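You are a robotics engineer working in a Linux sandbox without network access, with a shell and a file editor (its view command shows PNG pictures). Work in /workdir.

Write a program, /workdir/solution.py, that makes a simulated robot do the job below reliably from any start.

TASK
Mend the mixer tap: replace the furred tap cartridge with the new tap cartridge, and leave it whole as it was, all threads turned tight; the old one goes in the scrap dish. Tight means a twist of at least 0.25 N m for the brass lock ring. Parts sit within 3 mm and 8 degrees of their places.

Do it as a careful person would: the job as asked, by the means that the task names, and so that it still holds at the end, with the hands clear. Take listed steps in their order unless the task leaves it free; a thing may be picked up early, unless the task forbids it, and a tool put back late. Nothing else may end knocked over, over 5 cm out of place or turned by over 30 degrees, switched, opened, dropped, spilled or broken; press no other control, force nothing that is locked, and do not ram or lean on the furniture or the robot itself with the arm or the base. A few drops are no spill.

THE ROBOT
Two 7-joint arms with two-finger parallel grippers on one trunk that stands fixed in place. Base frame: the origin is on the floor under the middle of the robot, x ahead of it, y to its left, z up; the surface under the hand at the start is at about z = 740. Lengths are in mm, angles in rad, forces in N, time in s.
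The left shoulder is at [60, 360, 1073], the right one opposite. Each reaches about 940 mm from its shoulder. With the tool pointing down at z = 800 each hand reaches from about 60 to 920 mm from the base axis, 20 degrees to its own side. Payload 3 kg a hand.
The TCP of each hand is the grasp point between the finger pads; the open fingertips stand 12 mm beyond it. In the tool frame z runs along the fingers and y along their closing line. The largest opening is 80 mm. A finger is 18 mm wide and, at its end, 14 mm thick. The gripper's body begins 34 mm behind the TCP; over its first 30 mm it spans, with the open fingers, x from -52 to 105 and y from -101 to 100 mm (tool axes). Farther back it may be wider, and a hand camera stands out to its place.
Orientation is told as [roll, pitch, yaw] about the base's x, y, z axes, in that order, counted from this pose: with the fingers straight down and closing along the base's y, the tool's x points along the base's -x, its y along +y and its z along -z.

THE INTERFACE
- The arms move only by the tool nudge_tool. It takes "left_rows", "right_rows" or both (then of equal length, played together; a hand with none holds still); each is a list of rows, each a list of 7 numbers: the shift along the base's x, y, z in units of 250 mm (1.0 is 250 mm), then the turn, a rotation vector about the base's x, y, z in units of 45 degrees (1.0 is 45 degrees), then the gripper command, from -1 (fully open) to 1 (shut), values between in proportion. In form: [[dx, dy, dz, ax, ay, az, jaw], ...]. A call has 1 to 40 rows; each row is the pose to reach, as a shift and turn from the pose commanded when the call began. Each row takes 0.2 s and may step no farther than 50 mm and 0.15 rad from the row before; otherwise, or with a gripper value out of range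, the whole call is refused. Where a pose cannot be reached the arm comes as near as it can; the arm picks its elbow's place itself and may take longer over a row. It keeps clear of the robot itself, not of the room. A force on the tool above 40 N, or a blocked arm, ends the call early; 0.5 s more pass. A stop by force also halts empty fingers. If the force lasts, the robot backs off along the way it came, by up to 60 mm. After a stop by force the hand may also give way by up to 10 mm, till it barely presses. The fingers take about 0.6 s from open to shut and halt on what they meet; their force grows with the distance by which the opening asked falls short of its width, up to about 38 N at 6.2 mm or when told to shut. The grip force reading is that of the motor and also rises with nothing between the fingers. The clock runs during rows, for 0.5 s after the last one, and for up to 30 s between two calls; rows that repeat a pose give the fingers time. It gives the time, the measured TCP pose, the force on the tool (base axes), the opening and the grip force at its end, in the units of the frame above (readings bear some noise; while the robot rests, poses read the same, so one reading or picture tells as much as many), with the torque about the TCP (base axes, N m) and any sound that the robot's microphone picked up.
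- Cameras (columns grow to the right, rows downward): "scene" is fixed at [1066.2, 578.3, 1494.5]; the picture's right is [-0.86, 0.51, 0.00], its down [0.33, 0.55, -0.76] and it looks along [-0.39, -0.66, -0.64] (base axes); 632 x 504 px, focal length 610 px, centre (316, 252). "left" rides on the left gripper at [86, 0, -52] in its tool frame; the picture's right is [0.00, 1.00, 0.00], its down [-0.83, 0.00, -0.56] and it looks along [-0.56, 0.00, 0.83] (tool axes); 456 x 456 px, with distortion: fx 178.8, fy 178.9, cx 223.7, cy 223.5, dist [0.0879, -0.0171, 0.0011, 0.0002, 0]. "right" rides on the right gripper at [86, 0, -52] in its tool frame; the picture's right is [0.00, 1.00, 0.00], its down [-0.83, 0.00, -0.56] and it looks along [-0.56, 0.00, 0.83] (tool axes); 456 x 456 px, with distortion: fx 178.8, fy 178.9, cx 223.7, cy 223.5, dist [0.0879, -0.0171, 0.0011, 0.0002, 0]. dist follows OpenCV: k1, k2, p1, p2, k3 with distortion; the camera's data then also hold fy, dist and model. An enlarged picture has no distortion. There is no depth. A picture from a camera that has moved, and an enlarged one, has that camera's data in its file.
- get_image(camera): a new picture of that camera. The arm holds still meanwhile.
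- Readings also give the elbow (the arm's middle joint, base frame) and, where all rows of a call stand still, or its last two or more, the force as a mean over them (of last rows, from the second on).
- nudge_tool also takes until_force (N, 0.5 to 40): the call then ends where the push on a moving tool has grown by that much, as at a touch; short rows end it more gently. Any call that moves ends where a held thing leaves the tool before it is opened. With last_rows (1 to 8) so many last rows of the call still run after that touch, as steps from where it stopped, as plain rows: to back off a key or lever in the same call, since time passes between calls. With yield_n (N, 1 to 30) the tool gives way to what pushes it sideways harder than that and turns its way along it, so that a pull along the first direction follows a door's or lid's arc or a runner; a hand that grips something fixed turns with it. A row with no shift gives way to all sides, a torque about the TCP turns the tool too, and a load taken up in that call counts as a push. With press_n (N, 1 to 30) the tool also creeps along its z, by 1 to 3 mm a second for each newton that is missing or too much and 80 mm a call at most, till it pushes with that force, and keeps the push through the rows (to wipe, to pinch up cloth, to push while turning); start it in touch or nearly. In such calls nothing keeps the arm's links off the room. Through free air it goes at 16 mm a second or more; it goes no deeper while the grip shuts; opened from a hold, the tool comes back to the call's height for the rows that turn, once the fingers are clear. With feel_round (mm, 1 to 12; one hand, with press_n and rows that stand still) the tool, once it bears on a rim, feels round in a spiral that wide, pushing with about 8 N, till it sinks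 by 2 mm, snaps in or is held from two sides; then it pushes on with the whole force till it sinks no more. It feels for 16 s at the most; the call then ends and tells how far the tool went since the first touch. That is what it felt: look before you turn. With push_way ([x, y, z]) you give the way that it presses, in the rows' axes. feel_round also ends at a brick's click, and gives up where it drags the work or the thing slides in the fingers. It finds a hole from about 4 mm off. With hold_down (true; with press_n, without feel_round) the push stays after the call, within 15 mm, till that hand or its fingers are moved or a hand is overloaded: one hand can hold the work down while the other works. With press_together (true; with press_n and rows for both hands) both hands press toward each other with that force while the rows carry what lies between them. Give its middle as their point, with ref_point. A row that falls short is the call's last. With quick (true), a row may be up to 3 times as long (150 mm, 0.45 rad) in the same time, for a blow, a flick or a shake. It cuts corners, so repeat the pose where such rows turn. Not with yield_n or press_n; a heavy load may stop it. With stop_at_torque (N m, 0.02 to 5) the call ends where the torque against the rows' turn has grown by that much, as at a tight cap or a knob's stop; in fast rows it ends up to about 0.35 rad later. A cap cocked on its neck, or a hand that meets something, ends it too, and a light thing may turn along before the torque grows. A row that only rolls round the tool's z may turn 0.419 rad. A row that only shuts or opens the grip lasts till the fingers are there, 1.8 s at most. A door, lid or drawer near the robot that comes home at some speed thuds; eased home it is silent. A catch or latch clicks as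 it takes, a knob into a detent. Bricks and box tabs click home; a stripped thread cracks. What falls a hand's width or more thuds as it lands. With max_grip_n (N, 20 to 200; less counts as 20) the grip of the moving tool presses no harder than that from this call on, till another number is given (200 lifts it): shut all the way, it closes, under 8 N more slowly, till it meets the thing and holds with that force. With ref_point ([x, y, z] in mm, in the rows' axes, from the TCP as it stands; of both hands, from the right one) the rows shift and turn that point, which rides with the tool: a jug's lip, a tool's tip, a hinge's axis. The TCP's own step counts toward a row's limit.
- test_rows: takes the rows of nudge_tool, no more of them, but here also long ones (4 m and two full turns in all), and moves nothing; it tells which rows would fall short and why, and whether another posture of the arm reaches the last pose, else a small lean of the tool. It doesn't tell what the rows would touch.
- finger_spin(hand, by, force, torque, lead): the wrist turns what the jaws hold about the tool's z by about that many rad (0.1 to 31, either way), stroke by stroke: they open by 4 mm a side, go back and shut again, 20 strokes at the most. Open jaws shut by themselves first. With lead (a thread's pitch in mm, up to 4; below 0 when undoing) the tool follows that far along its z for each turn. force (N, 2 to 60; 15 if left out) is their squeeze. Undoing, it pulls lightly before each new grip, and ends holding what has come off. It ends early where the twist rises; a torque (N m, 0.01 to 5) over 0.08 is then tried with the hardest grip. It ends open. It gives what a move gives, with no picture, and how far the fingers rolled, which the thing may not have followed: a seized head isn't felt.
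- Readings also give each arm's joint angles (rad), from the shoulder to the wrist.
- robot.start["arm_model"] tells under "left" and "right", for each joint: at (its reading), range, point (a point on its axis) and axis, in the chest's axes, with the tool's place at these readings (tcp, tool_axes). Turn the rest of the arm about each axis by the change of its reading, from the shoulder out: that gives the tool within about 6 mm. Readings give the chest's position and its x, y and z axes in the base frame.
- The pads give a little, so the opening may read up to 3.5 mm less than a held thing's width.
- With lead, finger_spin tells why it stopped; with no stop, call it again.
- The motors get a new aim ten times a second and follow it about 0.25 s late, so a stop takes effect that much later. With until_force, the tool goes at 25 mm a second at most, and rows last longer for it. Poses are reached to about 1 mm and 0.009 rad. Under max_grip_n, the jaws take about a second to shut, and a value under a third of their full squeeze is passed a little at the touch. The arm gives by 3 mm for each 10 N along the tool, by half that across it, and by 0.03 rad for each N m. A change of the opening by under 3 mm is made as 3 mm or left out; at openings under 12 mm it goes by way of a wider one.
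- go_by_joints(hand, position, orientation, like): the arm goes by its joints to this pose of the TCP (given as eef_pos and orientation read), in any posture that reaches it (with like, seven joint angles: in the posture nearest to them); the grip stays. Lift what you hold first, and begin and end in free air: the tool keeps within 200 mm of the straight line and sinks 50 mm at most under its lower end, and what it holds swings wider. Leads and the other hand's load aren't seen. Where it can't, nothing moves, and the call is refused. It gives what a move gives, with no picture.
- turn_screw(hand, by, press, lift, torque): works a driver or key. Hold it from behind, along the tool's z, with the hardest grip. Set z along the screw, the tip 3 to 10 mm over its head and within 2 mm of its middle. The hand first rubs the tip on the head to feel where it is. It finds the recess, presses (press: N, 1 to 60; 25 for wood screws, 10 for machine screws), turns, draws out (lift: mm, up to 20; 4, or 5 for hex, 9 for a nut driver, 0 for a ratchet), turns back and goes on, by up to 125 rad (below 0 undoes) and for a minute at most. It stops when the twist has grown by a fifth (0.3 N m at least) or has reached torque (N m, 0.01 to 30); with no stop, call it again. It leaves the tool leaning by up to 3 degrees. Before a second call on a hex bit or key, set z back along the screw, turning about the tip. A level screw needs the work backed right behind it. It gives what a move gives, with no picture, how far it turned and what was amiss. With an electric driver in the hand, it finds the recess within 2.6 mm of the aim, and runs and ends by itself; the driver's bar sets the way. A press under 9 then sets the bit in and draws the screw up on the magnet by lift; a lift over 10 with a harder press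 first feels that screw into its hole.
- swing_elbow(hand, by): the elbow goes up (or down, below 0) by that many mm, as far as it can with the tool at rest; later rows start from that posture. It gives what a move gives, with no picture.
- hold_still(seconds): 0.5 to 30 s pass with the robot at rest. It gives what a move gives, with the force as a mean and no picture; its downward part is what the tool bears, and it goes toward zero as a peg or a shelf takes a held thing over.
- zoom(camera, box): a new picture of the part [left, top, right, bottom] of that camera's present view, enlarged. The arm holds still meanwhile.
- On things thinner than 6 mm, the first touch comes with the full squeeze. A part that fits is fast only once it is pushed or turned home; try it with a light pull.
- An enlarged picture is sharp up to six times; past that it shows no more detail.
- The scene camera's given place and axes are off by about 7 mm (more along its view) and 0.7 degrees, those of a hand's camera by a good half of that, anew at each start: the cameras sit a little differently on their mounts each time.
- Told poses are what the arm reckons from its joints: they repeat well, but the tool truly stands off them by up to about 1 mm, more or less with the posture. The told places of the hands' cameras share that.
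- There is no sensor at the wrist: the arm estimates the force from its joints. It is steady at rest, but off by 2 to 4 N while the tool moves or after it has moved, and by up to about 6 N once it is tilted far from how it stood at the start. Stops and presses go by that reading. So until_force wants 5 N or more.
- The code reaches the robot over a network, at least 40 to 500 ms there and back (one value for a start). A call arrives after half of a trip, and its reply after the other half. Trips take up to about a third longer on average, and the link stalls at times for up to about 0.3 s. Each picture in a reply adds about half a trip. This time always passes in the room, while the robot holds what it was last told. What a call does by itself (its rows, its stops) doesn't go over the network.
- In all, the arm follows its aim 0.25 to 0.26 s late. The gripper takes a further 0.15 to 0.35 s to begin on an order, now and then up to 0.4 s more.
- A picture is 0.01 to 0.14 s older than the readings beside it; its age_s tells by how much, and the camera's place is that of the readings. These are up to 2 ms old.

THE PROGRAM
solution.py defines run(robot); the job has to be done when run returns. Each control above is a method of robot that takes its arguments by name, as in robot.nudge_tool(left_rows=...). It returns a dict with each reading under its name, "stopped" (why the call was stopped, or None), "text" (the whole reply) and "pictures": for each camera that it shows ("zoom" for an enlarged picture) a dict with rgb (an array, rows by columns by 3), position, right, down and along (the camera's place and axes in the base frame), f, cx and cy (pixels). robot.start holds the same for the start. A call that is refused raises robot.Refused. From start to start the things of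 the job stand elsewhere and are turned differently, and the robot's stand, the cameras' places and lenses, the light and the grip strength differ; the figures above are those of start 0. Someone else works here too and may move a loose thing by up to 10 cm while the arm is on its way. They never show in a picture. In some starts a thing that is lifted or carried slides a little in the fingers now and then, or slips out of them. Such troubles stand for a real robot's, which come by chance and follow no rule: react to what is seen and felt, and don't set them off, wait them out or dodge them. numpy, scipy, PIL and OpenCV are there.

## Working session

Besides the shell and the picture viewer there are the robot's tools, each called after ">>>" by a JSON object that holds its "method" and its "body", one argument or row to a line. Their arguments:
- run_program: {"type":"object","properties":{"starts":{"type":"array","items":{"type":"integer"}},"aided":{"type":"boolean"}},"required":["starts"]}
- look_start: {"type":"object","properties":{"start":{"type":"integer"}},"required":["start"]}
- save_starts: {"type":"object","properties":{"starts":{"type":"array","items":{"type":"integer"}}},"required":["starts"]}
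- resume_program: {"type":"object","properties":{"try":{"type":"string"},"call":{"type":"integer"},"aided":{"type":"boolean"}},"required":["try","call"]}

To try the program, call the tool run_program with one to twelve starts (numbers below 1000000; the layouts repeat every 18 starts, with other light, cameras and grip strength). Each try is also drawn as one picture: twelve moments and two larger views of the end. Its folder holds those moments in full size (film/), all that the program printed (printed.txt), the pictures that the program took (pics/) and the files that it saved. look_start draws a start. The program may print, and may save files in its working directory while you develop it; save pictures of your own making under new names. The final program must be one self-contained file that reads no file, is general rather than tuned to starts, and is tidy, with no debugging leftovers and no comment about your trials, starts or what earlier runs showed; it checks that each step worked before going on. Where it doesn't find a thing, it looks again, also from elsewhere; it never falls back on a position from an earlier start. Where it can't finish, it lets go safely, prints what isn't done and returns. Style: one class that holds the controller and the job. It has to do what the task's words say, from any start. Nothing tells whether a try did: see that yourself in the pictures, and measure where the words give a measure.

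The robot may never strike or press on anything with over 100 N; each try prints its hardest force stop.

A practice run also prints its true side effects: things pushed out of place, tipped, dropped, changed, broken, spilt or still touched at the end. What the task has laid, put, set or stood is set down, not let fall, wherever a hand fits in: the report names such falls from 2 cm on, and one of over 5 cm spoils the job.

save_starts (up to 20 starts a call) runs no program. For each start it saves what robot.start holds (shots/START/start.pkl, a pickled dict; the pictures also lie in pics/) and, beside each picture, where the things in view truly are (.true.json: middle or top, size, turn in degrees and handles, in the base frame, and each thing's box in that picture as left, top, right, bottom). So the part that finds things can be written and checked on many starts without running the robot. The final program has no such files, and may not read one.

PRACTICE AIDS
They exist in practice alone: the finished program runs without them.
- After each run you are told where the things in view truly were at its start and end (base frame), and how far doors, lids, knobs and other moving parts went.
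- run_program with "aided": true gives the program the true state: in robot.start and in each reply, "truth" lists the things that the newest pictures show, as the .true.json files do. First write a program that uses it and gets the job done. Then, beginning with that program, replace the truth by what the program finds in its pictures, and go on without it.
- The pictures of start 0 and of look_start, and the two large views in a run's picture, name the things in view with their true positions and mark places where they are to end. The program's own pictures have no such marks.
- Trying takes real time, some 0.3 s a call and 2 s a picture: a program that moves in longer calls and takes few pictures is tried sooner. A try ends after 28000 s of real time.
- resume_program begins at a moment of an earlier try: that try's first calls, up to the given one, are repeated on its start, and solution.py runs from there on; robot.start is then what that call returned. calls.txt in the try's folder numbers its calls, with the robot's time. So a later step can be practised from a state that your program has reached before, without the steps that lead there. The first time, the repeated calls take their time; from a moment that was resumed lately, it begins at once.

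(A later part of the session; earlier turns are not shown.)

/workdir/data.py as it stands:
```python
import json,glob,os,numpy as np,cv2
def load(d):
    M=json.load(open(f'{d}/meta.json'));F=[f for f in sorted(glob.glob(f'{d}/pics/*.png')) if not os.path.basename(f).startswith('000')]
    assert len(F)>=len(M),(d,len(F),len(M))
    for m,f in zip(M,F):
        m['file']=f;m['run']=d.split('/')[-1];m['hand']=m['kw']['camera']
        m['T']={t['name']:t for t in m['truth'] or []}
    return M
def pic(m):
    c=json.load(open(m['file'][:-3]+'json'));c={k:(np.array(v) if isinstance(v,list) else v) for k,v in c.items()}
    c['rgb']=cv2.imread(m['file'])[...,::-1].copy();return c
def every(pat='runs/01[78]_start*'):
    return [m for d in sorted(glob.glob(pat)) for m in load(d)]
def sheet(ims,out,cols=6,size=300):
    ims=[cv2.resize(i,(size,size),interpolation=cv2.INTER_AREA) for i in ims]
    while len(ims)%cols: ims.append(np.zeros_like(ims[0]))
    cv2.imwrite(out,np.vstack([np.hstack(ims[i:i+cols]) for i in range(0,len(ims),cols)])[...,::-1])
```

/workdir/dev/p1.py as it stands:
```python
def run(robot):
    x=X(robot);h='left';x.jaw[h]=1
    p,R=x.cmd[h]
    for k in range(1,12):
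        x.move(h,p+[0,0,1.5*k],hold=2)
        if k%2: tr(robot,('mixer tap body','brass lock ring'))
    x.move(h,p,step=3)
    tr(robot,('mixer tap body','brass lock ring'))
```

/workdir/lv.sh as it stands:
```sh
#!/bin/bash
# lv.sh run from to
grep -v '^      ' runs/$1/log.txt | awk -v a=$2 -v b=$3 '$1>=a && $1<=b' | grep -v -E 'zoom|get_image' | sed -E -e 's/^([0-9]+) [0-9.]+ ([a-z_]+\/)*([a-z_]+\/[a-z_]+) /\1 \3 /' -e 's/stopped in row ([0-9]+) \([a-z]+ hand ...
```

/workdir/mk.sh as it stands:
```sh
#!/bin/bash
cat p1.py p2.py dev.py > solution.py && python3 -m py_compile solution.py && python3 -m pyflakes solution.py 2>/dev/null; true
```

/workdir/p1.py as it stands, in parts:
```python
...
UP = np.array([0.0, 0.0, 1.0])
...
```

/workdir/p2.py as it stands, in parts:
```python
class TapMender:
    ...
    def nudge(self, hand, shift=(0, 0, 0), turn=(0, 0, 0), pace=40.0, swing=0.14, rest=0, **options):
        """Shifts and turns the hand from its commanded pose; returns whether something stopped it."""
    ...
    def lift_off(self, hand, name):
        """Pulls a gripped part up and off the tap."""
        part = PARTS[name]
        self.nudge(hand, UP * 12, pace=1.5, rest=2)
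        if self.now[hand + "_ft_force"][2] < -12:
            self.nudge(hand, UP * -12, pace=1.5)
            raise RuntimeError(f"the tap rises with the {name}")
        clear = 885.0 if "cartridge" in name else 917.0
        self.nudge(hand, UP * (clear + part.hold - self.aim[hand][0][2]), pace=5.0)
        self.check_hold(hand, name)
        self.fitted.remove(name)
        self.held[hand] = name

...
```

```bash
cd /workdir && grep -n -A22 "def lift_off\|def pull_off" core.py; for r in runs/018_* runs/017_* runs/016_*; do echo $r; grep -E "pull_off|lift_off" $r/log.txt | grep -v "^  " | grep -E "\[0.0, 0.0, 1[0-9]\.0\]|\[0.0, 0.0, [0-9.]+\]" | sed -E 's/, /,/g' | awk '{print $1,$3,$6,$9,$12,$16, $21,$22,$23,$24,$25}' | cut -c1-150 | tail -4; done
```

```text
375:    def pull_off(self, hand, name):
376-        part = PARTS[name]
377-        self.reach_for(hand, name, self.places["tap"].yaw)
378-        self.nudge(hand, UP * 12, pace=1.5, rest=2)
379-        if self.now[hand + "_ft_force"][2] < -12:
380-            print("LIFTED", name, self.now[hand + "_ft_force"], self.tcp(hand))
381-            self.nudge(hand, UP * -12, pace=1.5)
382-            raise RuntimeError("the tap lifts")
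383-        self.nudge(hand, UP * (917 + part.hold - self.tcp(hand)[2]), pace=8.0)
384-        self.snapshot(hand, name, 'off')
385-        if not self.holds(hand, name):
386-            raise RuntimeError(f"the {name} did not come off")
387-
388-    def unscrew_ring(self, hand):
389-        low, high = self.yaw_range(hand, self.axis[hand])
390-        stroke = min(high - low, 4.8)
391-        self.reach_for(hand, "ring", low)
392-        height, turned = PARTS["ring"].seat + PARTS["ring"].hold, 0.0
393-        while True:
394-            if not turned:
395-                self.roll(hand, 0.6, THREAD_PITCH, swing=0.1)
396-            self.roll(hand, stroke - (0.0 if turned else 0.6), THREAD_PITCH, swing=0.3)
397-            turned += stroke
runs/018_start101
36 pull_off [0.0,0.0,10.8] [673.7,90.2,930.6] [-0.6,1.7,-2.9] 42.3     
50 pull_off/reach_for/grip/jaws [0.0,0.0,0.0] [672.9,91.0,876.2] [2.1,2.2,-0.7] 46.8     
51 pull_off [0.0,0.0,12.0] [672.3,90.4,888.3] [-0.6,0.8,-1.3] 46.8 ['heard: pop']   
52 pull_off [0.0,0.0,42.2] [671.9,90.5,930.4] [-1.9,0.2,-2.0] 47.1     
runs/018_start102
36 pull_off [0.0,0.0,11.2] [774.5,-59.8,931.1] [0.3,1.1,-3.6] 42.3     
50 pull_off/reach_for/grip/jaws [0.0,0.0,0.0] [774.1,-60.0,876.9] [1.9,1.8,-1.0] 46.8     
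51 pull_off [0.0,0.0,12.0] [773.7,-59.8,889.0] [-0.9,1.6,-2.6] 46.8 ['heard: pop']   
52 pull_off [0.0,0.0,41.5] [773.8,-59.8,930.5] [1.8,0.3,-2.5] 47.0     
runs/018_start103
36 pull_off [0.0,0.0,8.9] [673.5,-10.0,928.5] [0.7,0.9,-0.6] 42.2     
50 pull_off/reach_for/grip/jaws [0.0,0.0,0.0] [672.5,-9.6,876.9] [-0.5,-0.1,1.1] 46.8     
51 pull_off [0.0,0.0,12.0] [672.8,-10.4,888.7] [-0.4,0.5,-1.4] 46.8 ['heard: pop']   
52 pull_off [0.0,0.0,41.8] [672.5,-10.1,930.7] [-0.9,1.0,-1.6] 47.0     
runs/018_start104
46 pull_off/reach_for/over_tap/travel/go/move [-40.0,-270.7,-10.0] [724.0,-59.7,955.5] [-1.9,-0.9,-0.3] 70.0     
50 pull_off/reach_for/grip/jaws [0.0,0.0,0.0] [723.3,-60.9,876.8] [-0.4,-4.6,2.7] 46.8     
51 pull_off [0.0,0.0,12.0] [723.7,-60.0,888.3] [-3.9,-1.8,-1.0] 46.8 ['heard: pop']   
52 pull_off [0.0,0.0,42.2] [724.2,-60.5,931.4] [-0.2,-1.5,-1.5] 47.0     
runs/018_start105
36 pull_off [0.0,0.0,10.7] [624.0,-9.9,930.1] [0.9,0.3,-1.7] 42.1     
50 pull_off/reach_for/grip/jaws [0.0,0.0,0.0] [622.2,-9.5,876.8] [-3.4,3.5,3.9] 46.7     
51 pull_off [0.0,0.0,12.0] [622.7,-10.0,888.8] [-1.1,1.2,-0.2] 46.7 ['heard: pop']   
52 pull_off [0.0,0.0,41.7] [622.5,-10.1,930.5] [-0.2,-0.4,-2.2] 46.9     
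runs/018_start109
46 pull_off/reach_for/over_tap/travel/go/move [5.1,-314.7,-10.0] [773.5,39.3,954.6] [0.5,0.6,1.0] 70.2     
50 pull_off/reach_for/grip/jaws [0.0,0.0,0.0] [773.7,40.1,877.0] [0.9,-0.3,1.4] 46.8     
51 pull_off [0.0,0.0,12.0] [774.2,39.8,888.8] [1.1,0.3,-0.4] 46.8 ['heard: pop']   
52 pull_off [0.0,0.0,41.7] [774.1,39.8,930.2] [0.4,0.0,-0.6] 46.9     
runs/018_start110
36 pull_off [0.0,0.0,10.6] [623.4,40.2,930.9] [1.6,-0.6,0.0] 42.2     
50 pull_off/reach_for/grip/jaws [0.0,0.0,0.0] [623.9,40.2,877.1] [1.8,1.8,1.7] 46.7     
51 pull_off [0.0,0.0,12.0] [623.1,39.7,889.0] [-0.1,0.1,-0.1] 46.7 ['heard: pop']   
52 pull_off [0.0,0.0,41.5] [623.5,39.6,930.3] [0.0,-0.3,-0.4] 47.1     
runs/018_start115
36 pull_off [0.0,0.0,11.6] [723.5,90.5,931.0] [1.0,1.2,-0.1] 42.1     
50 pull_off/reach_for/grip/jaws [0.0,0.0,0.0] [723.9,91.4,876.5] [-4.1,2.7,0.3] 46.8     
51 pull_off [0.0,0.0,12.0] [723.8,90.2,888.4] [-0.6,-0.4,-0.8] 46.8 ['heard: pop']   
52 pull_off [0.0,0.0,42.1] [723.2,89.9,930.3] [0.6,-0.9,2.1] 46.9     
runs/017_start18
38 pull_off [0.0,0.0,11.3] [774.4,39.9,930.8] [1.6,1.4,-3.8] 42.1     
52 pull_off/reach_for/grip/jaws [0.0,0.0,0.0] [773.8,40.1,876.7] [0.5,1.6,-1.6] 46.7     
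53 pull_off [0.0,0.0,12.0] [774.2,39.9,890.1] [-3.7,3.4,-3.6] 46.7 ['heard: pop']   
54 pull_off [0.0,0.0,40.4] [774.4,39.5,928.9] [2.6,1.1,-2.0] 46.9     
runs/017_start30
34 pull_off/reach_for/grip/jaws [0.0,0.0,0.0] [774.2,-60.5,907.4] [0.3,-1.7,1.1] 42.2     
35 pull_off [0.0,0.0,12.0] [774.4,-59.7,919.3] [-1.9,0.7,0.5] 42.2 ['heard: pop']   
36 pull_off [0.0,0.0,11.2] [774.3,-59.9,931.4] [-1.2,2.0,-1.8] 42.2     
runs/016_start0grep: runs/016_start0/log.txt: No such file or directory
```

```bash
cd /workdir && grep -n -B1 -A22 "def scrap\|def take_old\|def remove_cart" core.py | head -60; for r in runs/018_* runs/017_*; do echo $r; grep -A3 -E "grip/jaws.* w 1[67]\.[0-9] " $r/log.txt | grep -v "^  " | head -4 | sed -E 's/, /,/g' | cut -c1-220; done
```

```text
412-
413:    def scrap_old_cartridge(self, hand):
414-        name = "old cartridge"
415-        self.reach_for(hand, name, self.places["tap"].yaw)
416-        self.nudge(hand, UP * 36, pace=3.0)
417-        self.snapshot(hand, name, 'off')
418-        dish = self.places["dish"]
419-        self.travel(hand, np.r_[dish.foot[:2], CARRY_Z], 0.0)
420-        dish = self.places["dish"] = self.find(hand, "dish", dish)
421-        place = Place(np.r_[dish.foot[:2], DISH_FLOOR_Z], 0.0)
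422-        yaws = [yaw for yaw in (0, 0.8, -0.8, np.pi / 2, -np.pi / 2)
423-                if self.hand_fits(place.foot + UP * PARTS[name].hold, spin(yaw), PARTS[name].opening, "dish")]
424-        self.set_down(hand, name, place, yaws[0])
425-
426-    def bring(self, hand, name, yaw, height):
427-        """Carries a held part over the tap and lines it up just above a height."""
428-        self.over_tap(hand, "under " + name, CARRY_Z, yaw)
429-        self.snapshot(hand, name, 'on')
430-        if not self.holds(hand, name):
431-            raise RuntimeError(f"the {name} slipped out")
432-        point = self.on_axis(hand, height)
433-        lean = self.lean(hand, point)
434-        self.move(hand, point + lean.apply(UP) * PARTS[name].hold * [1, 1, 0], lean * spin(yaw))
435-
runs/018_start101
99 162.9 scrap_old_cartridge/reach_for/grip/jaws l 1 [0.0,0.0,0.0] 0.0  -> [672.3,90.4,893.0] [-0.002,0.002,-0.002] F [-1.8,0.8,-0.8] Tz 0.08 w 16.8 g 29.4 el 1294.1 
100 166.1 scrap_old_cartridge l 12 [0.0,0.0,36.0] 0.0  -> [672.7,90.3,928.7] [-0.002,0.002,-0.002] F [-1.7,-0.1,-0.9] Tz 0.01 w 16.8 g 29.9 el 1306.0 
101 scrap_old_cartridge/snapshot/zoom zoom {'camera': 'left','box': [158,216,288,346]}
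--
runs/018_start102
105 165.8 scrap_old_cartridge/reach_for/grip/jaws l 1 [0.0,0.0,0.0] 0.0  -> [773.6,-58.9,895.0] [-0.082,-0.145,0.012] F [-4.4,3.7,3.8] Tz 0.0 w 16.8 g 34.2 el 1143.9 
106 168.9 scrap_old_cartridge l 12 [0.0,0.0,36.0] 0.0  -> [774.0,-59.5,931.8] [-0.086,-0.147,0.013] F [-0.3,0.6,1.8] Tz 0.01 w 16.8 g 33.8 el 1155.9 
107 scrap_old_cartridge/snapshot/zoom zoom {'camera': 'left','box': [159,213,291,345]}
--
runs/018_start103
99 139.6 scrap_old_cartridge/reach_for/grip/jaws l 1 [0.0,0.0,0.0] 0.0  -> [672.8,-9.9,892.9] [-0.002,0.0,-0.002] F [-0.6,-0.3,1.6] Tz 0.1 w 16.8 g 28.3 el 1259.0 
100 142.5 scrap_old_cartridge l 12 [0.0,0.0,36.0] 0.0  -> [672.8,-10.2,930.6] [-0.002,0.0,-0.002] F [0.3,-0.8,-1.1] Tz -0.07 w 16.8 g 27.9 el 1271.9 
101 scrap_old_cartridge/snapshot/zoom zoom {'camera': 'left','box': [158,216,288,346]}
--
runs/018_start104
99 140.9 scrap_old_cartridge/reach_for/grip/jaws l 1 [0.0,0.0,0.0] 0.0  -> [722.3,-59.7,893.0] [0.002,0.002,0.0] F [-0.3,-1.9,1.8] Tz 0.04 w 16.6 g 39.0 el 1173.9 
100 143.9 scrap_old_cartridge l 12 [0.0,0.0,36.0] 0.0  -> [722.6,-59.6,929.1] [0.004,0.002,0.0] F [0.3,-1.8,0.8] Tz -0.18 w 16.4 g 38.5 el 1184.1 
101 scrap_old_cartridge/snapshot/zoom zoom {'camera': 'left','box': [158,216,288,346]}
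--
runs/018_start105
99 138.8 scrap_old_cartridge/reach_for/grip/jaws l 1 [0.0,0.0,0.0] 0.0  -> [622.7,-9.8,893.3] [0.0,-0.002,0.0] F [-1.5,0.9,2.5] Tz 0.08 w 16.6 g 45.4 el 1290.9 
100 141.8 scrap_old_cartridge l 12 [0.0,0.0,36.0] 0.0  -> [623.4,-10.1,932.5] [0.0,-0.002,0.0] F [-0.5,2.3,-2.1] Tz 0.03 w 7.1 g 45.1 el 1304.0 
101 scrap_old_cartridge/snapshot/zoom zoom {'camera': 'left','box': [158,216,288,346]}
runs/018_start109
100 169.8 scrap_old_cartridge/reach_for/grip/jaws l 1 [0.0,0.0,0.0] 0.0  -> [773.9,40.1,893.3] [0.002,0.002,0.002] F [-0.4,-0.2,0.8] Tz 0.11 w 16.7 g 35.1 el 1176.9 
101 173.9 scrap_old_cartridge l 12 [0.0,0.0,36.0] 0.0  -> [774.0,40.1,930.3] [0.002,0.002,0.002] F [0.2,-1.8,-1.4] Tz -0.09 w 16.7 g 34.4 el 1189.1 
102 scrap_old_cartridge/snapshot/zoom zoom {'camera': 'left','box': [158,216,288,346]}
--
runs/018_start110
99 150.2 scrap_old_cartridge/reach_for/grip/jaws l 1 [0.0,0.0,0.0] 0.0  -> [622.9,39.7,892.9] [0.0,-0.002,-0.003] F [-0.3,-0.6,2.3] Tz 0.06 w 16.7 g 28.2 el 1307.0 
100 153.2 scrap_old_cartridge l 12 [0.0,0.0,36.0] 0.0  -> [622.7,40.7,928.0] [0.001,0.0,-0.003] F [1.3,-0.7,-0.2] Tz 0.12 w 16.7 g 27.7 el 1320.0 
101 scrap_old_cartridge/snapshot/zoom zoom {'camera': 'left','box': [158,216,288,346]}
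--
runs/018_start115
100 163.8 scrap_old_cartridge/reach_for/grip/jaws l 1 [0.0,0.0,0.0] 0.0  -> [723.6,90.8,893.5] [0.0,0.002,0.002] F [-1.3,2.0,0.8] Tz 0.01 w 16.6 g 38.5 el 1258.0 
101 166.9 scrap_old_cartridge l 12 [0.0,0.0,36.0] 0.0  -> [723.8,90.2,928.4] [0.0,0.002,0.002] F [-2.4,1.0,-1.2] Tz -0.12 w 16.5 g 37.9 el 1270.9 
102 scrap_old_cartridge/snapshot/zoom zoom {'camera': 'left','box': [158,216,288,346]}
--
runs/017_start18
102 152.9 scrap_old_cartridge/reach_for/grip/jaws l 1 [0.0,0.0,0.0] 0.0  -> [773.7,39.9,893.0] [0.0,-0.003,0.0] F [-0.8,1.3,-2.4] Tz -0.02 w 16.8 g 32.1 el 1179.1 
103 155.9 scrap_old_cartridge l 12 [0.0,0.0,36.0] 0.0  -> [774.0,39.7,929.6] [-0.001,-0.003,0.0] F [1.6,1.7,-3.6] Tz -0.05 w 16.8 g 31.8 el 1190.2 
104 scrap_old_cartridge/snapshot/zoom zoom {'camera': 'left','box': [158,216,288,346]}
--
runs/017_start30
```

```bash
cd /workdir && grep -E "^12[0-2] " runs/019_start0/log.txt | cut -c1-300; grep -E "^12[5-7] " runs/019_start12/log.txt | cut -c1-300; tail -5 runs/019_start0/calls.txt | cut -c1-200
cat > solution.py <<'E'
import numpy as np
def run(robot):
    def mv(dz,n=1,rest=2):
        rows=[[0,0,dz*min(i,n)/n/250,0,0,0,1] for i in range(1,n+rest+1)]
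        r=robot.nudge_tool(left_rows=rows)
        ex=[t[:100] for t in r['text'].split('\n') if not t.startswith(('left_','right_','chest','time','right joints','left joints'))]
        print(dz,r['left_eef_pos'],r['left_ft_force'],r['left_gripper_width'],ex)
    for i in range(14): mv(3,2)
E
```

```text
120 204.6 pull_off/reach_for/close_in/grip/jaws l 1 [0.0, 0.0, 0.0] 0.0  -> [773.3, 40.5, 893.0] [0.007, 0.0, 0.007] F [0.2, -0.5, 1.2] Tz 0.06 w 16.8 g 38.3 el 1177.8 
121 207.4 pull_off/lift_off l 10 [0.0, 0.0, 12.0] 0.0  -> [773.3, 40.7, 899.2] [0.007, 0.002, 0.007] F [0.5, -0.5, -15.7] Tz 0.02 w 16.5 g 38.2 el 1181.1 
122 209.7 pull_off/lift_off l 8 [-0.0, -0.0, -12.0] 0.0  -> [773.3, 40.7, 899.2] [0.007, -0.002, 0.007] F [-6.8, 2.9, 3.2] Tz 0.02 w 16.5 g 38.0 el 1181.1 
125 193.8 pull_off/reach_for/close_in/grip/jaws l 1 [0.0, 0.0, 0.0] 0.0  -> [772.3, -60.4, 893.1] [-0.091, -0.145, 0.002] F [-0.3, 1.6, 1.4] Tz -0.11 w 17.3 g 29.1 el 1146.9 
126 196.3 pull_off/lift_off l 10 [0.0, 0.0, 12.0] 0.0  -> [772.6, -59.9, 899.3] [-0.084, -0.14, 0.002] F [-1.7, 3.7, -13.2] Tz -0.26 w 17.0 g 29.2 el 1148.0 
127 198.5 pull_off/lift_off l 8 [-0.0, -0.0, -12.0] 0.0  -> [772.6, -59.9, 899.2] [-0.086, -0.147, 0.004] F [-5.1, 5.8, 2.4] Tz -0.23 w 17.0 g 28.9 el 1148.9 
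119 202.8 s nudge_tool
120 204.6 s nudge_tool
121 207.4 s nudge_tool
122 209.7 s nudge_tool
123 209.9 s get_image
```

>>> {"method": "resume_program", "body": {
  "try": "019_start0",
  "call": 120,
  "aided": true
}}

```text
start 0: the program ran to its end; ended at 226 s after 14 calls; force stops 0; side effects: mixer old is still touched; picture: runs/020_start0/film.png
truly, at the start (base frame, mm): new tap cartridge middle [690.0, -108.0, 783.0], turned 7.0 degrees; chrome dome middle [774.0, 40.0, 877.0], turned 90.0 degrees; tap lever middle [801.0, 40.0, 910.0], turned 90.0 degrees; mixer scrap top [739.0, 205.0, 756.0], turned 90.0 degrees; mixer tap leaflet middle [548.0, 66.0, 873.0], turned 87.0 degrees; teal t-shirt middle [693.0, -428.0, 776.0], its own corners (two of the hem, then the upper outer ends) [[689.0, -349.0, 745.0], [697.0, -421.0, 745.0], [595.0, -477.0, 745.0], [770.0, -373.0, 745.0]], the middle of its top edge [670.0, -512.0, 749.0], 21% lying open
truly, at the end (base frame, mm): new tap cartridge middle [690.0, -108.0, 783.0], turned 7.0 degrees; chrome dome middle [696.0, 473.0, 753.0], turned 90.0 degrees; tap lever middle [795.0, 460.0, 756.0], turned 89.0 degrees; furred tap cartridge middle [774.0, 41.0, 922.0], turned 90.0 degrees; mixer scrap top [739.0, 205.0, 756.0], turned 90.0 degrees; mixer tap body middle [801.0, 40.0, 813.0], turned 90.0 degrees; tap mending board middle [809.0, 40.0, 746.0], turned 90.0 degrees; scrap dish middle [739.0, 205.0, 763.0], turned 90.0 degrees; mixer tap leaflet middle [548.0, 66.0, 873.0], turned 87.0 degrees; teal t-shirt middle [693.0, -428.0, 776.0], its own corners (two of the hem, then the upper outer ends) [[689.0, -349.0, 745.0], [697.0, -421.0, 745.0], [595.0, -477.0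, 745.0], [770.0, -373.0, 745.0]], the middle of its top edge [670.0, -512.0, 749.0], 21% lying open; toothbrush parts board middle [594.0, -110.0, 589.0], turned 90.0 degrees; ironing tray middle [684.0, -425.0, 755.0], turned 180.0 degrees
3 [773.2, 40.5, 892.9] [0.7, -0.6, -6.4] 16.8 []
3 [773.3, 40.5, 892.9] [0.5, -0.9, -15.1] 16.8 []
3 [773.5, 40.8, 896.4] [-0.8, -1.2, -17.0] 16.5 []
3 [773.7, 40.8, 899.0] [-0.6, -0.1, -17.5] 16.5 []
3 [773.8, 40.5, 907.6] [0.3, 0.6, -16.5] 16.5 []
3 [773.8, 40.6, 910.4] [-0.4, 0.4, -18.2] 16.5 []
3 [773.7, 40.6, 914.9] [0.0, -0.3, 8.2] 16.5 []
3 [773.7, 40.6, 915.1] [1.7, -0.5, 0.4] 16.5 []
3 [773.9, 40.8, 920.1] [0.5, 0.7, -0.1] 16.5 []
3 [773.6, 40.8, 922.8] [0.7, 0.6, -0.8] 16.5 []
3 [773.7, 40.6, 926.2] [0.6, 0.7, -0.5] 16.5 []
3 [773.8, 40.7, 928.9] [0.2, 0.9, -0.4] 16.5 []
3 [773.8, 40.7, 931.6] [-0.6, 0.6, 0.0] 16.5 []
3 [773.7, 40.7, 934.8] [-0.4, 0.0, 0.3] 16.5 []
```

```bash
cd /workdir && python3 - <<'E'
s=open('p2.py').read()
old=s[s.index('        self.nudge(hand, UP * 12, pace=1.5, rest=2)\n'):s.index('        clear = 885.0 if')]
new='''        way = 30.0 if "cartridge" in name else 12.0
        self.nudge(hand, UP * way, pace=way / 9, rest=2)
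        if self.now[hand + "_ft_force"][2] < -12:
            self.nudge(hand, UP * -way, pace=1.5, until_force=20.0)
            raise RuntimeError(f"the tap rises with the {name}")
'''
s=s.replace(old,new)
open('p2.py','w').write(s)
E
./mk.sh
```

```text
(no output)
```

>>> {"method": "run_program", "body": {
  "starts": [0,12,1,8],
  "aided": true
}}

```text
start 0: the program ran to its end; ended at 299 s after 169 calls; force stops 0; side effects: none; picture: runs/021_start0/film.png
truly, at the start (base frame, mm): new tap cartridge middle [690.0, -108.0, 783.0], turned 7.0 degrees; chrome dome middle [774.0, 40.0, 877.0], turned 90.0 degrees; tap lever middle [801.0, 40.0, 910.0], turned 90.0 degrees; mixer scrap top [739.0, 205.0, 756.0], turned 90.0 degrees; mixer tap leaflet middle [548.0, 66.0, 873.0], turned 87.0 degrees; teal t-shirt middle [693.0, -428.0, 776.0], its own corners (two of the hem, then the upper outer ends) [[689.0, -349.0, 745.0], [697.0, -421.0, 745.0], [595.0, -477.0, 745.0], [770.0, -373.0, 745.0]], the middle of its top edge [670.0, -512.0, 749.0], 21% lying open
truly, at the end (base frame, mm): new tap cartridge middle [773.0, 41.0, 880.0], turned -90.0 degrees; brass lock ring middle [780.0, 508.0, 748.0], turned 138.0 degrees; chrome dome middle [696.0, 473.0, 753.0], turned 90.0 degrees; tap lever middle [791.0, 447.0, 756.0], turned 92.0 degrees; furred tap cartridge middle [738.0, 205.0, 787.0], turned 90.0 degrees; mixer scrap top [739.0, 205.0, 756.0], turned 90.0 degrees; scrap dish middle [739.0, 205.0, 763.0], turned 90.0 degrees; teal t-shirt middle [693.0, -428.0, 776.0], its own corners (two of the hem, then the upper outer ends) [[689.0, -349.0, 745.0], [697.0, -421.0, 745.0], [595.0, -477.0, 745.0], [770.0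, -373.0, 745.0]], the middle of its top edge [670.0, -512.0, 749.0], 21% lying open; ironing tray middle [684.0, -425.0, 755.0], turned 180.0 degrees
53 NOTE hand lever 0.09 x 12.3 z -7.5 tilt -1.1 true [  2.4  -0.  -24.5] tilt 17 | 126 NOTE hand old cartridge 0.17 x 3.4 z -3.1 tilt -1.8 true [ 0.2  0.4 -0.9] tilt 0 | 142 NOTE hand new cartridge 0.10 x 6.9 z -4.7 tilt -2.3 true [ 1.2 -0.8  0.5] tilt 1 | 147 NOTE hand new cartridge 0.23 x 2.7 z -0.9 tilt 0.6 true [ 2.9  0.1 -2. ] tilt 8 | !! 168 screw_ring_on/fetch/rise stopped in row 3 (left hand): the held thing left the tool; the comman | FAIL RuntimeError('the ring is not in the grip (width 15.5)') 168
time 298.9 calls 169

start 12: the program ran to its end; ended at 437 s after 257 calls; force stops 0; side effects: none; picture: runs/021_start12/film.png
truly, at the start (base frame, mm): new tap cartridge middle [683.0, -282.0, 783.0], turned -44.0 degrees; chrome dome middle [774.0, -60.0, 877.0], turned 90.0 degrees; tap lever middle [801.0, -60.0, 910.0], turned 90.0 degrees; mixer scrap top [739.0, 105.0, 756.0], turned 90.0 degrees; mixer tap leaflet middle [554.0, -25.0, 873.0], turned 90.0 degrees; scrap dish middle [739.0, 105.0, 763.0], turned 90.0 degrees; mixer tap body middle [802.0, -60.0, 813.0], turned 90.0 degrees
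truly, at the end (base frame, mm): new tap cartridge middle [773.0, -61.0, 880.0], turned -89.0 degrees; chrome dome middle [773.0, -61.0, 877.0], turned 89.0 degrees; tap lever middle [800.0, -61.0, 910.0], turned 90.0 degrees; furred tap cartridge middle [729.0, 106.0, 787.0], turned 91.0 degrees; mixer scrap top [739.0, 105.0, 756.0], turned 90.0 degrees; teal t-shirt middle [693.0, -528.0, 776.0], its own corners (two of the hem, then the upper outer ends) [[689.0, -449.0, 745.0], [697.0, -521.0, 745.0], [595.0, -577.0, 745.0], [770.0, -473.0, 745.0]], the middle of its top edge [670.0, -612.0, 749.0], 21% lying open; ironing tray middle [684.0, -525.0, 755.0], turned 180.0 degrees
71 NOTE hand dome 0.16 x 3.1 z -1.6 tilt 1.7 true [-0.4  0.  -0.2] tilt 0 | 130 NOTE hand old cartridge 0.14 x -11.6 z 9.9 tilt -0.6 true [-1.  -0.1 -2.1] tilt 8 | 174 NOTE hand ring 0.20 x 7.1 z -3.9 tilt 2.6 true [ 0.2 -0.  -0.2] tilt 0 | turned 18.92 twist 0.52 | 220 NOTE hand dome 0.28 x -1.9 z 0.3 tilt 0.5 true [-0.3 -0.2 -1. ] tilt 0 | dome pressed 1.1 True | 240 NOTE hand lever 0.28 x 1.6 z -0.3 tilt 0.7 true [ 1.5 -0.5  0. ] tilt 0 | lever pressed 1.4 True | time 437.0 calls 257

start 1: the program ran to its end; ended at 204 s after 122 calls; force stops 0; side effects: mixer old is still touched; picture: runs/021_start1/film.png
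truly, at the start (base frame, mm): new tap cartridge middle [688.0, -104.0, 783.0], turned 159.0 degrees; chrome dome middle [774.0, 40.0, 877.0], turned 90.0 degrees; tap lever middle [801.0, 40.0, 910.0], turned 90.0 degrees; mixer scrap top [739.0, 205.0, 756.0], turned 90.0 degrees; mixer tap leaflet middle [539.0, 77.0, 873.0], turned 87.0 degrees; teal t-shirt middle [693.0, -428.0, 776.0], its own corners (two of the hem, then the upper outer ends) [[689.0, -349.0, 745.0], [697.0, -421.0, 745.0], [595.0, -477.0, 745.0], [770.0, -373.0, 745.0]], the middle of its top edge [670.0, -512.0, 749.0], 21% lying open
truly, at the end (base frame, mm): new tap cartridge middle [688.0, -104.0, 783.0], turned 159.0 degrees; brass lock ring middle [769.0, 412.0, 748.0], turned 139.0 degrees; chrome dome middle [696.0, 364.0, 753.0], turned 90.0 degrees; tap lever middle [794.0, 351.0, 756.0], turned 89.0 degrees; furred tap cartridge middle [737.0, 205.0, 952.0], turned 90.0 degrees; mixer scrap top [739.0, 205.0, 756.0], turned 90.0 degrees; scrap dish middle [739.0, 205.0, 763.0], turned 90.0 degrees; mixer tap body middle [802.0, 40.0, 813.0], turned 90.0 degrees; mixer tap leaflet middle [539.0, 77.0, 873.0], turned 87.0 degrees; tap mending board middle [809.0, 40.0, 746.0], turned 90.0 degrees; teal t-shirt middle [693.0, -428.0, 776.0], its own corners (two of the hem, then the upper outer ends) [[689.0, -349.0, 745.0], [697.0, -421.0, 745.0], [595.0, -477.0, 745.0], [770.0, -373.0, 745.0]], the middle of its top edge [670.0, -512.0, 749.0], 21% lying open; ironing tray middle [684.0, -425.0, 755.0], turned 180.0 degrees
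20 NOTE leaflet leaflet 0.08 [706.1 -37.9 740. ] yaw -1.6 up 1.0 err [  70.7 -109.8] 1.4 | 52 NOTE hand lever 0.21 x 1.2 z -1.9 tilt -2.3 true [-0.5 -0.6 -3.4] tilt 3 | FAIL RuntimeError('there is no room for the hand at the dish') 121
time 201.9 calls 122

start 8: the program ran to its end; ended at 472 s after 271 calls; force stops 0; side effects: none; picture: runs/021_start8/film.png
truly, at the start (base frame, mm): new tap cartridge middle [708.0, -177.0, 783.0], turned -102.0 degrees; chrome dome middle [624.0, -60.0, 877.0], turned 90.0 degrees; tap lever middle [651.0, -60.0, 910.0], turned 90.0 degrees; mixer scrap top [589.0, 105.0, 756.0], turned 90.0 degrees; scrap dish middle [589.0, 105.0, 763.0], turned 90.0 degrees; mixer tap body middle [652.0, -60.0, 813.0], turned 90.0 degrees; mixer tap leaflet middle [402.0, -99.0, 873.0], turned 89.0 degrees; tap mending board middle [659.0, -60.0, 746.0], turned 90.0 degrees; teal t-shirt middle [543.0, -528.0, 776.0], its own corners (two of the hem, then the upper outer ends) [[539.0, -449.0, 745.0], [547.0, -521.0, 745.0], [445.0, -577.0, 745.0], [620.0, -473.0, 745.0]], the middle of its top edge [520.0, -612.0, 749.0], 21% lying open; ironing tray middle [534.0, -525.0, 755.0], turned 180.0 degrees
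truly, at the end (base frame, mm): new tap cartridge middle [623.0, -60.0, 880.0], turned 90.0 degrees; chrome dome middle [623.0, -60.0, 877.0], turned 90.0 degrees; tap lever middle [649.0, -63.0, 910.0], turned 84.0 degrees; furred tap cartridge middle [589.0, 104.0, 787.0], turned 90.0 degrees; mixer scrap top [589.0, 105.0, 756.0], turned 90.0 degrees; teal t-shirt middle [543.0, -528.0, 776.0], its own corners (two of the hem, then the upper outer ends) [[539.0, -449.0, 745.0], [547.0, -521.0, 745.0], [445.0, -577.0, 745.0], [620.0, -473.0, 745.0]], the middle of its top edge [520.0, -612.0, 749.0], 21% lying open; ironing tray middle [534.0, -525.0, 755.0], turned 180.0 degrees
52 NOTE hand lever 0.27 x 1.5 z -0.4 tilt 0.1 true [-0.4 -0.1  0.8] tilt 0 | 122 NOTE hand old cartridge 0.20 x -4.1 z 3.2 tilt 3.4 true [ 0.2 -0.4 -1. ] tilt 0 | 155 NOTE hand new cartridge 0.18 x 9.0 z -7.4 tilt -3.6 true [ 0.5 -0.3  0. ] tilt 0 | turned 23.71 twist 0.62 | 234 NOTE hand dome 0.14 x -2.7 z 1.1 tilt -1.1 true [-1.1 -0.7  0.4] tilt 0 | dome pressed 0.2 True | 247 NOTE recognise lever 0.29 [727.1  60.  752. ] yaw -81.3 up 1.0 err [0.1 0.5] 8.7 | 252 NOTE hand lever 0.27 x 2.4 z -1.9 tilt -0.3 true [ 1.  -0.5 -0.9] tilt 0 | 257 NOTE hand lever 0.17 x 1.7 z -1.4 tilt -0.5 true [-0.1  0.  -1.1] tilt 0 | lever pressed -0.1 False | time 471.7 calls 271
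```

```bash
cd /workdir; ./lv.sh 021_start0 45 58 260; ./lv.sh 021_start0 140 169 260; grep -E "^168 " runs/021_start0/log.txt | cut -c150-500; cat ds.py | head -50
```

```text
45 close_in/move l 1 [0.2,-0.2,-35.5] -0.0  -> [773.5,40.6,929.1] [-0.003,0.001,0.012] F [0.3,0.6,0.0] Tz 0.12 w 60.0 g 0.1 el 1191.1 
46 close_in/lower l 8 [-0.0,-0.0,-22.0] 0.0 {'until_force': 6.0} -> [773.6,40.6,907.5] [-0.003,0.001,0.012] F [0.5,-0.4,2.0] Tz 0.07 w 60.0 g 0.0 el 1183.9 
47 grip/jaws l 1 [0.0,0.0,0.0] 0.0  -> [773.7,40.2,907.6] [-0.003,-0.001,0.012] F [0.7,-0.2,1.6] Tz 0.03 w 42.2 g 38.0 el 1183.9 
48 pull_off/lift_off l 11 [0.0,0.0,12.0] 0.0  -> [774.1,40.5,919.8] [-0.002,-0.004,0.01] F [2.8,-1.1,-0.4] Tz 0.01 w 42.0 g 37.9 el 1188.8 ['heard: pop']
49 pull_off/lift_off l 3 [0.0,0.0,11.0] 0.0  -> [773.9,40.8,930.1] [-0.002,-0.002,0.012] F [-0.3,0.4,-1.2] Tz -0.04 w 42.0 g 37.8 el 1190.8 
50 go/move l 1 [0.1,0.6,34.5] 0.0  -> [773.5,41.4,964.0] [-0.002,0.0,0.011] F [-0.1,1.1,-0.6] Tz -0.03 w 42.0 g 37.4 el 1199.0 
51 go/move l 11 [-6.1,407.4,0.0] -0.01  -> [767.3,448.2,965.1] [-0.006,-0.002,0.0] F [1.5,-0.4,-1.3] Tz -0.02 w 42.0 g 37.6 el 1284.9 
52 go/move l 5 [0.0,0.0,-181.5] 0.0  -> [768.0,448.6,784.0] [-0.004,-0.004,0.002] F [-0.5,0.8,-0.3] Tz 0.04 w 42.0 g 37.7 el 1206.9 
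53 NOTE hand lever 0.09 x 12.3 z -7.5 tilt -1.1 true [  2.4  -0.  -24.5] tilt 17
54 set_down/lower l 12 [-0.0,-0.0,-36.0] 0.0 {'until_force': 6.0} -> [768.2,448.6,761.5] [-0.004,-0.002,0.002] F [-1.5,1.6,1.7] Tz 0.14 w 42.0 g 37.6 el 1193.0 ["STOP10 touch
55 set_down/lower l 5 [-0.0,-0.0,-14.0] 0.0 {'until_force': 6.0} -> [768.1,448.5,760.7] [-0.004,0.0,0.002] F [-1.2,1.2,0.2] Tz 0.13 w 42.0 g 37.5 el 1193.0 ["STOP3 touch
56 let_go/jaws l 1 [0.0,0.0,0.0] 0.0  -> [768.2,448.5,760.8] [-0.004,0.0,0.002] F [-1.2,1.2,1.0] Tz 0.13 w 60.0 g 0.0 el 1193.0 
57 set_down/rise l 2 [0.0,0.0,50.0] 0.0  -> [767.7,448.7,811.0] [-0.004,0.0,0.0] F [0.4,-1.1,0.5] Tz -0.06 w 60.0 g 0.0 el 1223.0 
58 go/move l 4 [-0.1,0.5,154.3] -0.0  -> [767.6,448.9,965.5] [-0.004,0.0,0.0] F [1.3,0.1,-0.5] Tz -0.05 w 64.0 g 0.0 el 1285.2 
140 grip/jaws r 1 [0.0,0.0,0.0] 0.0  -> [691.4,-107.9,796.0] [-0.002,0.005,2.512] F [1.3,-0.1,0.2] Tz 0.18 w 17.0 g 38.0 el 1242.0 
141 fetch/rise r 3 [0.0,0.0,40.0] 0.0  -> [690.5,-108.3,835.5] [-0.002,0.004,2.512] F [0.6,0.9,-1.3] Tz -0.2 w 17.0 g 37.3 el 1263.0 
142 NOTE hand new cartridge 0.10 x 6.9 z -4.7 tilt -2.3 true [ 1.2 -0.8  0.5] tilt 1
143 go/move r 4 [-0.4,-0.4,129.0] 0.01  -> [690.2,-108.7,964.7] [-0.002,0.004,2.512] F [1.1,-0.1,0.5] Tz 0.05 w 17.0 g 38.5 el 1312.1 
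144 go/move r 13 [83.1,149.0,0.0] -1.7  -> [773.8,40.7,964.6] [-0.044,-0.131,0.817] F [0.6,-0.2,-0.7] Tz 0.16 w 16.8 g 38.1 el 1173.1 
145 NOTE block tap 0.42 [773.8  40.4 752. ] yaw -0.2 up 1.0 err [ 1.2 -0.6] -0.2
146 NOTE top tap 0.35 [773.7  40.5 752. ] yaw -0.2 up 1.0 err [ 1.1 -0.5] -0.2
147 NOTE hand new cartridge 0.23 x 2.7 z -0.9 tilt 0.6 true [ 2.9  0.1 -2. ] tilt 8
148 bring/move r 1 [-4.5,-2.7,-34.3] -0.0  -> [769.2,37.2,930.3] [-0.038,-0.112,0.817] F [0.4,0.6,-0.9] Tz 0.05 w 16.8 g 38.2 el 1171.0 
149 seat/lower r 9 [-0.0,-0.0,-24.7] 0.0 {'until_force': 6.0} -> [769.5,37.6,916.4] [-0.038,-0.112,0.819] F [0.6,0.7,-0.2] Tz 0.06 w 16.8 g 38.1 el 1166.1 ["STOP8 touch
150 seat/lower r 4 [-0.0,-0.0,-10.4] 0.0 {'until_force': 6.0} -> [769.5,37.6,916.4] [-0.038,-0.112,0.819] F [0.3,0.2,1.2] Tz 0.01 w 16.8 g 37.9 el 1165.9 ["STOP3 touch
151 fit_cartridge/seat r 3 [0.0,0.0,0.0] 0.0 {'press_n': 10.0,'feel_round': 3.0} -> [771.8,39.1,892.8] [-0.016,-0.072,0.812] F [1.0,0.0,1.0] Tz 0.2 w 16.8 g 37.9 el 1126.9 ['the right tool went since the first touch: [2.1,1.4,-23.5]','STOP3 it sank and bears a
152 seat/lower r 2 [-0.0,-0.0,-3.8] 0.0 {'until_force': 6.0} -> [771.8,39.4,892.7] [-0.016,-0.073,0.812] F [0.3,-0.4,5.9] Tz 0.21 w 16.8 g 38.4 el 1126.9 
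153 let_go/jaws r 1 [0.0,0.0,0.0] 0.0  -> [771.7,39.4,892.7] [-0.016,-0.072,0.812] F [0.9,0.4,0.1] Tz 0.2 w 41.8 g 0.0 el 1128.0 
154 fit_cartridge/rise r 2 [0.0,0.0,45.0] 0.0  -> [771.5,38.5,933.0] [-0.016,-0.072,0.812] F [0.5,0.7,-0.7] Tz 0.1 w 41.8 g 0.0 el 1138.1 
155 go/move r 1 [-0.3,-0.6,31.0] -0.0  -> [770.8,38.5,964.2] [-0.035,-0.119,0.815] F [0.7,-0.5,0.0] Tz -0.01 w 41.8 g 0.0 el 1175.1 
156 go/move r 6 [2.2,2.0,0.0] -0.81  -> [774.3,40.3,963.6] [0.07,-0.124,-0.011] F [-0.4,0.1,0.2] Tz 0.13 w 41.8 g 0.0 el 1173.0 
157 NOTE block tap 0.42 [774.2  40.5 752. ] yaw -0.4 up 1.0 err [ 0.6 -0.5] -0.4
158 NOTE height new cartridge 0.29 lift 0.0 none 0.26 24 29 26 22 22 22 21 20 19 19 19 19 18 17 17 17 17 16 17 15 15 true 0.0
159 go/move r 4 [-44.8,-25.7,115.0] -0.0  -> [728.9,14.7,1079.8] [0.008,-0.022,-0.005] F [0.7,0.0,-0.1] Tz 0.06 w 41.8 g 0.1 el 1232.2 
160 go/move r 14 [-268.8,-482.7,30.0] 0.01  -> [459.4,-467.3,1109.1] [0.002,-0.003,0.001] F [1.2,1.2,-0.1] Tz 0.02 w 41.8 g 0.1 el 1378.1 
161 go/move l 12 [320.6,40.8,-30.0] 1.57  -> [780.7,508.3,1080.1] [-0.002,0.0,1.574] F [0.9,1.7,-1.4] Tz 0.17 w 56.5 g 0.1 el 1276.0 
162 go/move l 3 [0.0,0.0,-115.0] 0.0  -> [780.9,508.6,965.2] [-0.002,0.0,1.574] F [0.2,1.0,1.7] Tz 0.01 w 56.5 g 0.1 el 1261.1 
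163 go/move l 5 [0.0,0.0,-163.0] 0.0  -> [780.4,509.0,801.7] [0.0,0.0,1.574] F [0.1,1.0,1.4] Tz 0.06 w 56.5 g 0.2 el 1194.1 
164 NOTE recognise ring 0.41 [780.5 508.2 740. ] yaw 0.0 up 1.0 err [-0.5  0.2] 0.0
165 close_in/move l 1 [-0.2,-0.7,-26.5] 0.0  -> [780.6,508.0,774.5] [0.0,0.002,1.574] F [1.3,1.6,0.2] Tz 0.06 w 56.5 g 0.1 el 1178.0 
166 close_in/lower l 8 [-0.0,-0.0,-22.0] 0.0 {'until_force': 6.0} -> [780.2,508.0,752.5] [0.0,0.0,1.574] F [-0.5,-0.1,3.5] Tz 0.02 w 56.5 g 0.6 el 1164.0 
167 grip/jaws l 1 [0.0,0.0,0.0] 0.0  -> [780.2,508.0,752.5] [0.0,0.002,1.574] F [-0.3,0.0,2.2] Tz 0.0 w 40.0 g 37.7 el 1164.0 
168 fetch/rise l 3 [0.0,0.0,40.0] 0.0  -> [779.6,508.1,792.1] [0.0,0.0,1.574] F [-0.1,1.6,-0.7] Tz -0.01 w 15.5 g 0.1 el 1190.0 ['STOP3 the held thing left the tool; the commanded pose is now the measured one']
1190.0 ['stopped in row 3 (left hand): the held thing left the tool; the commanded pose is now the measured one']
from vis import *
from data import *
import pickle
A=every();FIX=pickle.load(open('fix.pkl','rb'))
NAMES={'lever':'tap lever','dome':'chrome dome','ring':'brass lock ring','old cartridge':'furred tap cartridge','new cartridge':'new tap cartridge','dish':'scrap dish','tap':'mixer tap body'}
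# fill in truth from neighbours
for i,m in enumerate(A):
    m['TT']={}
    for j in (i+1,i-1,i):
        if 0<=j<len(A) and A[j]['run']==m['run']: m['TT'].update(A[j]['T'])
def view(m): return make_view(pic(m),FIX[m['run'],m['hand']][0])
def off(m): f=FIX[m['run'],m['hand']];return np.r_[f[1],f[2]]
def tap(m):
    t=m['TT'].get('mixer tap body')
    if t is None: return None
    y=np.radians(t['yaw']-90);c=np.array(t['centre'],float)-spin(y).apply([27.4,0,0]);c[2]=0
    return c+off(m),y
def part(m,name):
    t=m['TT'].get(NAMES[name])
    if t is None: return None
    c=np.array(t['centre'],float);c[2]=t['foot_top_z'][0];y=np.radians(t['yaw'])
    if name=='lever': y-=np.pi/2;c-=spin(y).apply([26.5,0,0])
    return c+off(m),y
def sel(*tags): return [m for m in A if m['hand']!='scene' and any(m['tag']==t for t in tags)]
```

View /workdir/runs/021_start0/film.png

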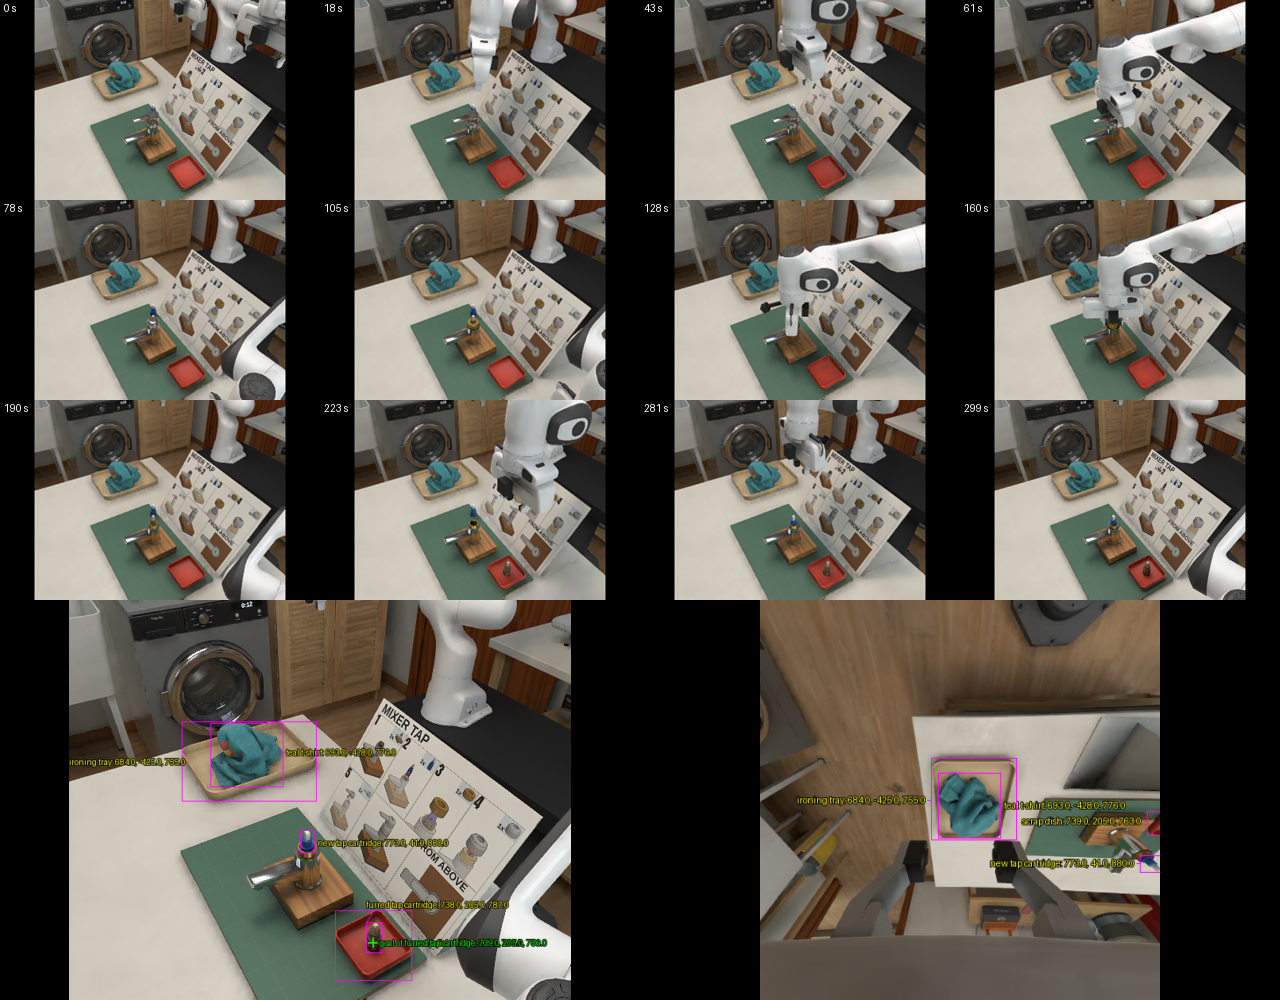

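```bash
cd /workdir && ls runs/021_start0/pics | head -20; ls runs/021_start0/pics | wc -l; cat data.py; cat dv.py; python3 - <<'E'
import json
for r,n in (('021_start0',53),('021_start1',52),('021_start0',147)):
    M=json.load(open(f'runs/{r}/meta.json'))
    for m in M:
        if m['n']==n: print(m['now']['left_eef_pos'],[t for t in m['truth'] if t['name'] in('tap lever','new tap cartridge')])
E
```

```text
000_left.json
000_left.png
000_right.json
000_right.png
000_scene.json
000_scene.png
005_zoom.json
005_zoom.png
006_zoom.json
006_zoom.png
007_zoom.json
007_zoom.png
008_zoom.json
008_zoom.png
012_zoom.json
012_zoom.png
014_zoom.json
014_zoom.png
017_zoom.json
017_zoom.png
96
import json,glob,os,numpy as np,cv2
def load(d):
    M=json.load(open(f'{d}/meta.json'));F=[f for f in sorted(glob.glob(f'{d}/pics/*.png')) if not os.path.basename(f).startswith('000')]
    assert len(F)>=len(M),(d,len(F),len(M))
    for m,f in zip(M,F):
        m['file']=f;m['run']=d.split('/')[-1];m['hand']=m['kw']['camera']
        m['T']={t['name']:t for t in m['truth'] or []}
    return M
def pic(m):
    c=json.load(open(m['file'][:-3]+'json'));c={k:(np.array(v) if isinstance(v,list) else v) for k,v in c.items()}
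    c['rgb']=cv2.imread(m['file'])[...,::-1].copy();return c
def every(pat='runs/01[78]_start*'):
    return [m for d in sorted(glob.glob(pat)) for m in load(d)]
def sheet(ims,out,cols=6,size=300):
    ims=[cv2.resize(i,(size,size),interpolation=cv2.INTER_AREA) for i in ims]
    while len(ims)%cols: ims.append(np.zeros_like(ims[0]))
    cv2.imwrite(out,np.vstack([np.hstack(ims[i:i+cols]) for i in range(0,len(ims),cols)])[...,::-1])
from p1 import *
from data import *
import pickle,time
def draw(view,model,place,im=None,k=1,col=(255,0,255)):
    if im is None: im=cv2.resize(view.rgb,None,fx=k,fy=k,interpolation=cv2.INTER_CUBIC)
    p,w=visible_edges(model,view.eye,place,7*np.linalg.norm(place.foot-view.eye)/view.f/k)
    for u,v in np.clip(pixels(view,place.foot+p),-50,5000): cv2.circle(im,(int(round((u+.5)*k-.5)),int(round((v+.5)*k-.5))),1,col,-1)
    return im
def undist(c):
    c={k:(np.array(v) if isinstance(v,list) else v) for k,v in c.items()}
    if c.get('dist') is not None:
        K=np.array([[c['f'],0,c['cx']],[0,c.get('fy',c['f']),c['cy']],[0,0,1]]);K2=np.array([[c['f'],0,c['cx']],[0,c['f'],c['cy']],[0,0,1]])
        c['rgb']=cv2.undistort(c['rgb'],K,np.array(c['dist'],float),None,K2)
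    return c
def sview(i,cam): return view_of(undist(pickle.load(open(f'shots/{i}/start.pkl','rb'))['pictures'][cam]))
[768.0, 448.6, 784.0] [{'name': 'new tap cartridge', 'centre': [690.0, -108.0, 783.0], 'size': [29.0, 25.0, 62.0], 'yaw': 7.0, 'tilt': 0, 'foot_top_z': [752.0, 814.0]}, {'name': 'tap lever', 'centre': [797.0, 448.0, 775.0], 'size': [43.0, 96.0, 32.0], 'yaw': 89.0, 'tilt': 17, 'foot_top_z': [746.0, 805.0]}]
[769.0, 352.1, 783.9] [{'name': 'new tap cartridge', 'centre': [688.0, -104.0, 783.0], 'size': [29.0, 25.0, 62.0], 'yaw': 159.0, 'tilt': 0, 'foot_top_z': [752.0, 814.0]}, {'name': 'tap lever', 'centre': [795.0, 351.0, 785.0], 'size': [43.0, 96.0, 32.0], 'yaw': 89.0, 'tilt': 3, 'foot_top_z': [767.0, 803.0]}]
[459.7, 467.7, 1109.5] [{'name': 'new tap cartridge', 'centre': [776.0, 43.0, 952.0], 'size': [29.0, 25.0, 62.0], 'yaw': -89.0, 'tilt': 8, 'foot_top_z': [919.0, 985.0]}, {'name': 'tap lever', 'centre': [791.0, 447.0, 756.0], 'size': [43.0, 96.0, 32.0], 'yaw': 92.0, 'tilt': 0, 'foot_top_z': [740.0, 772.0]}]
```

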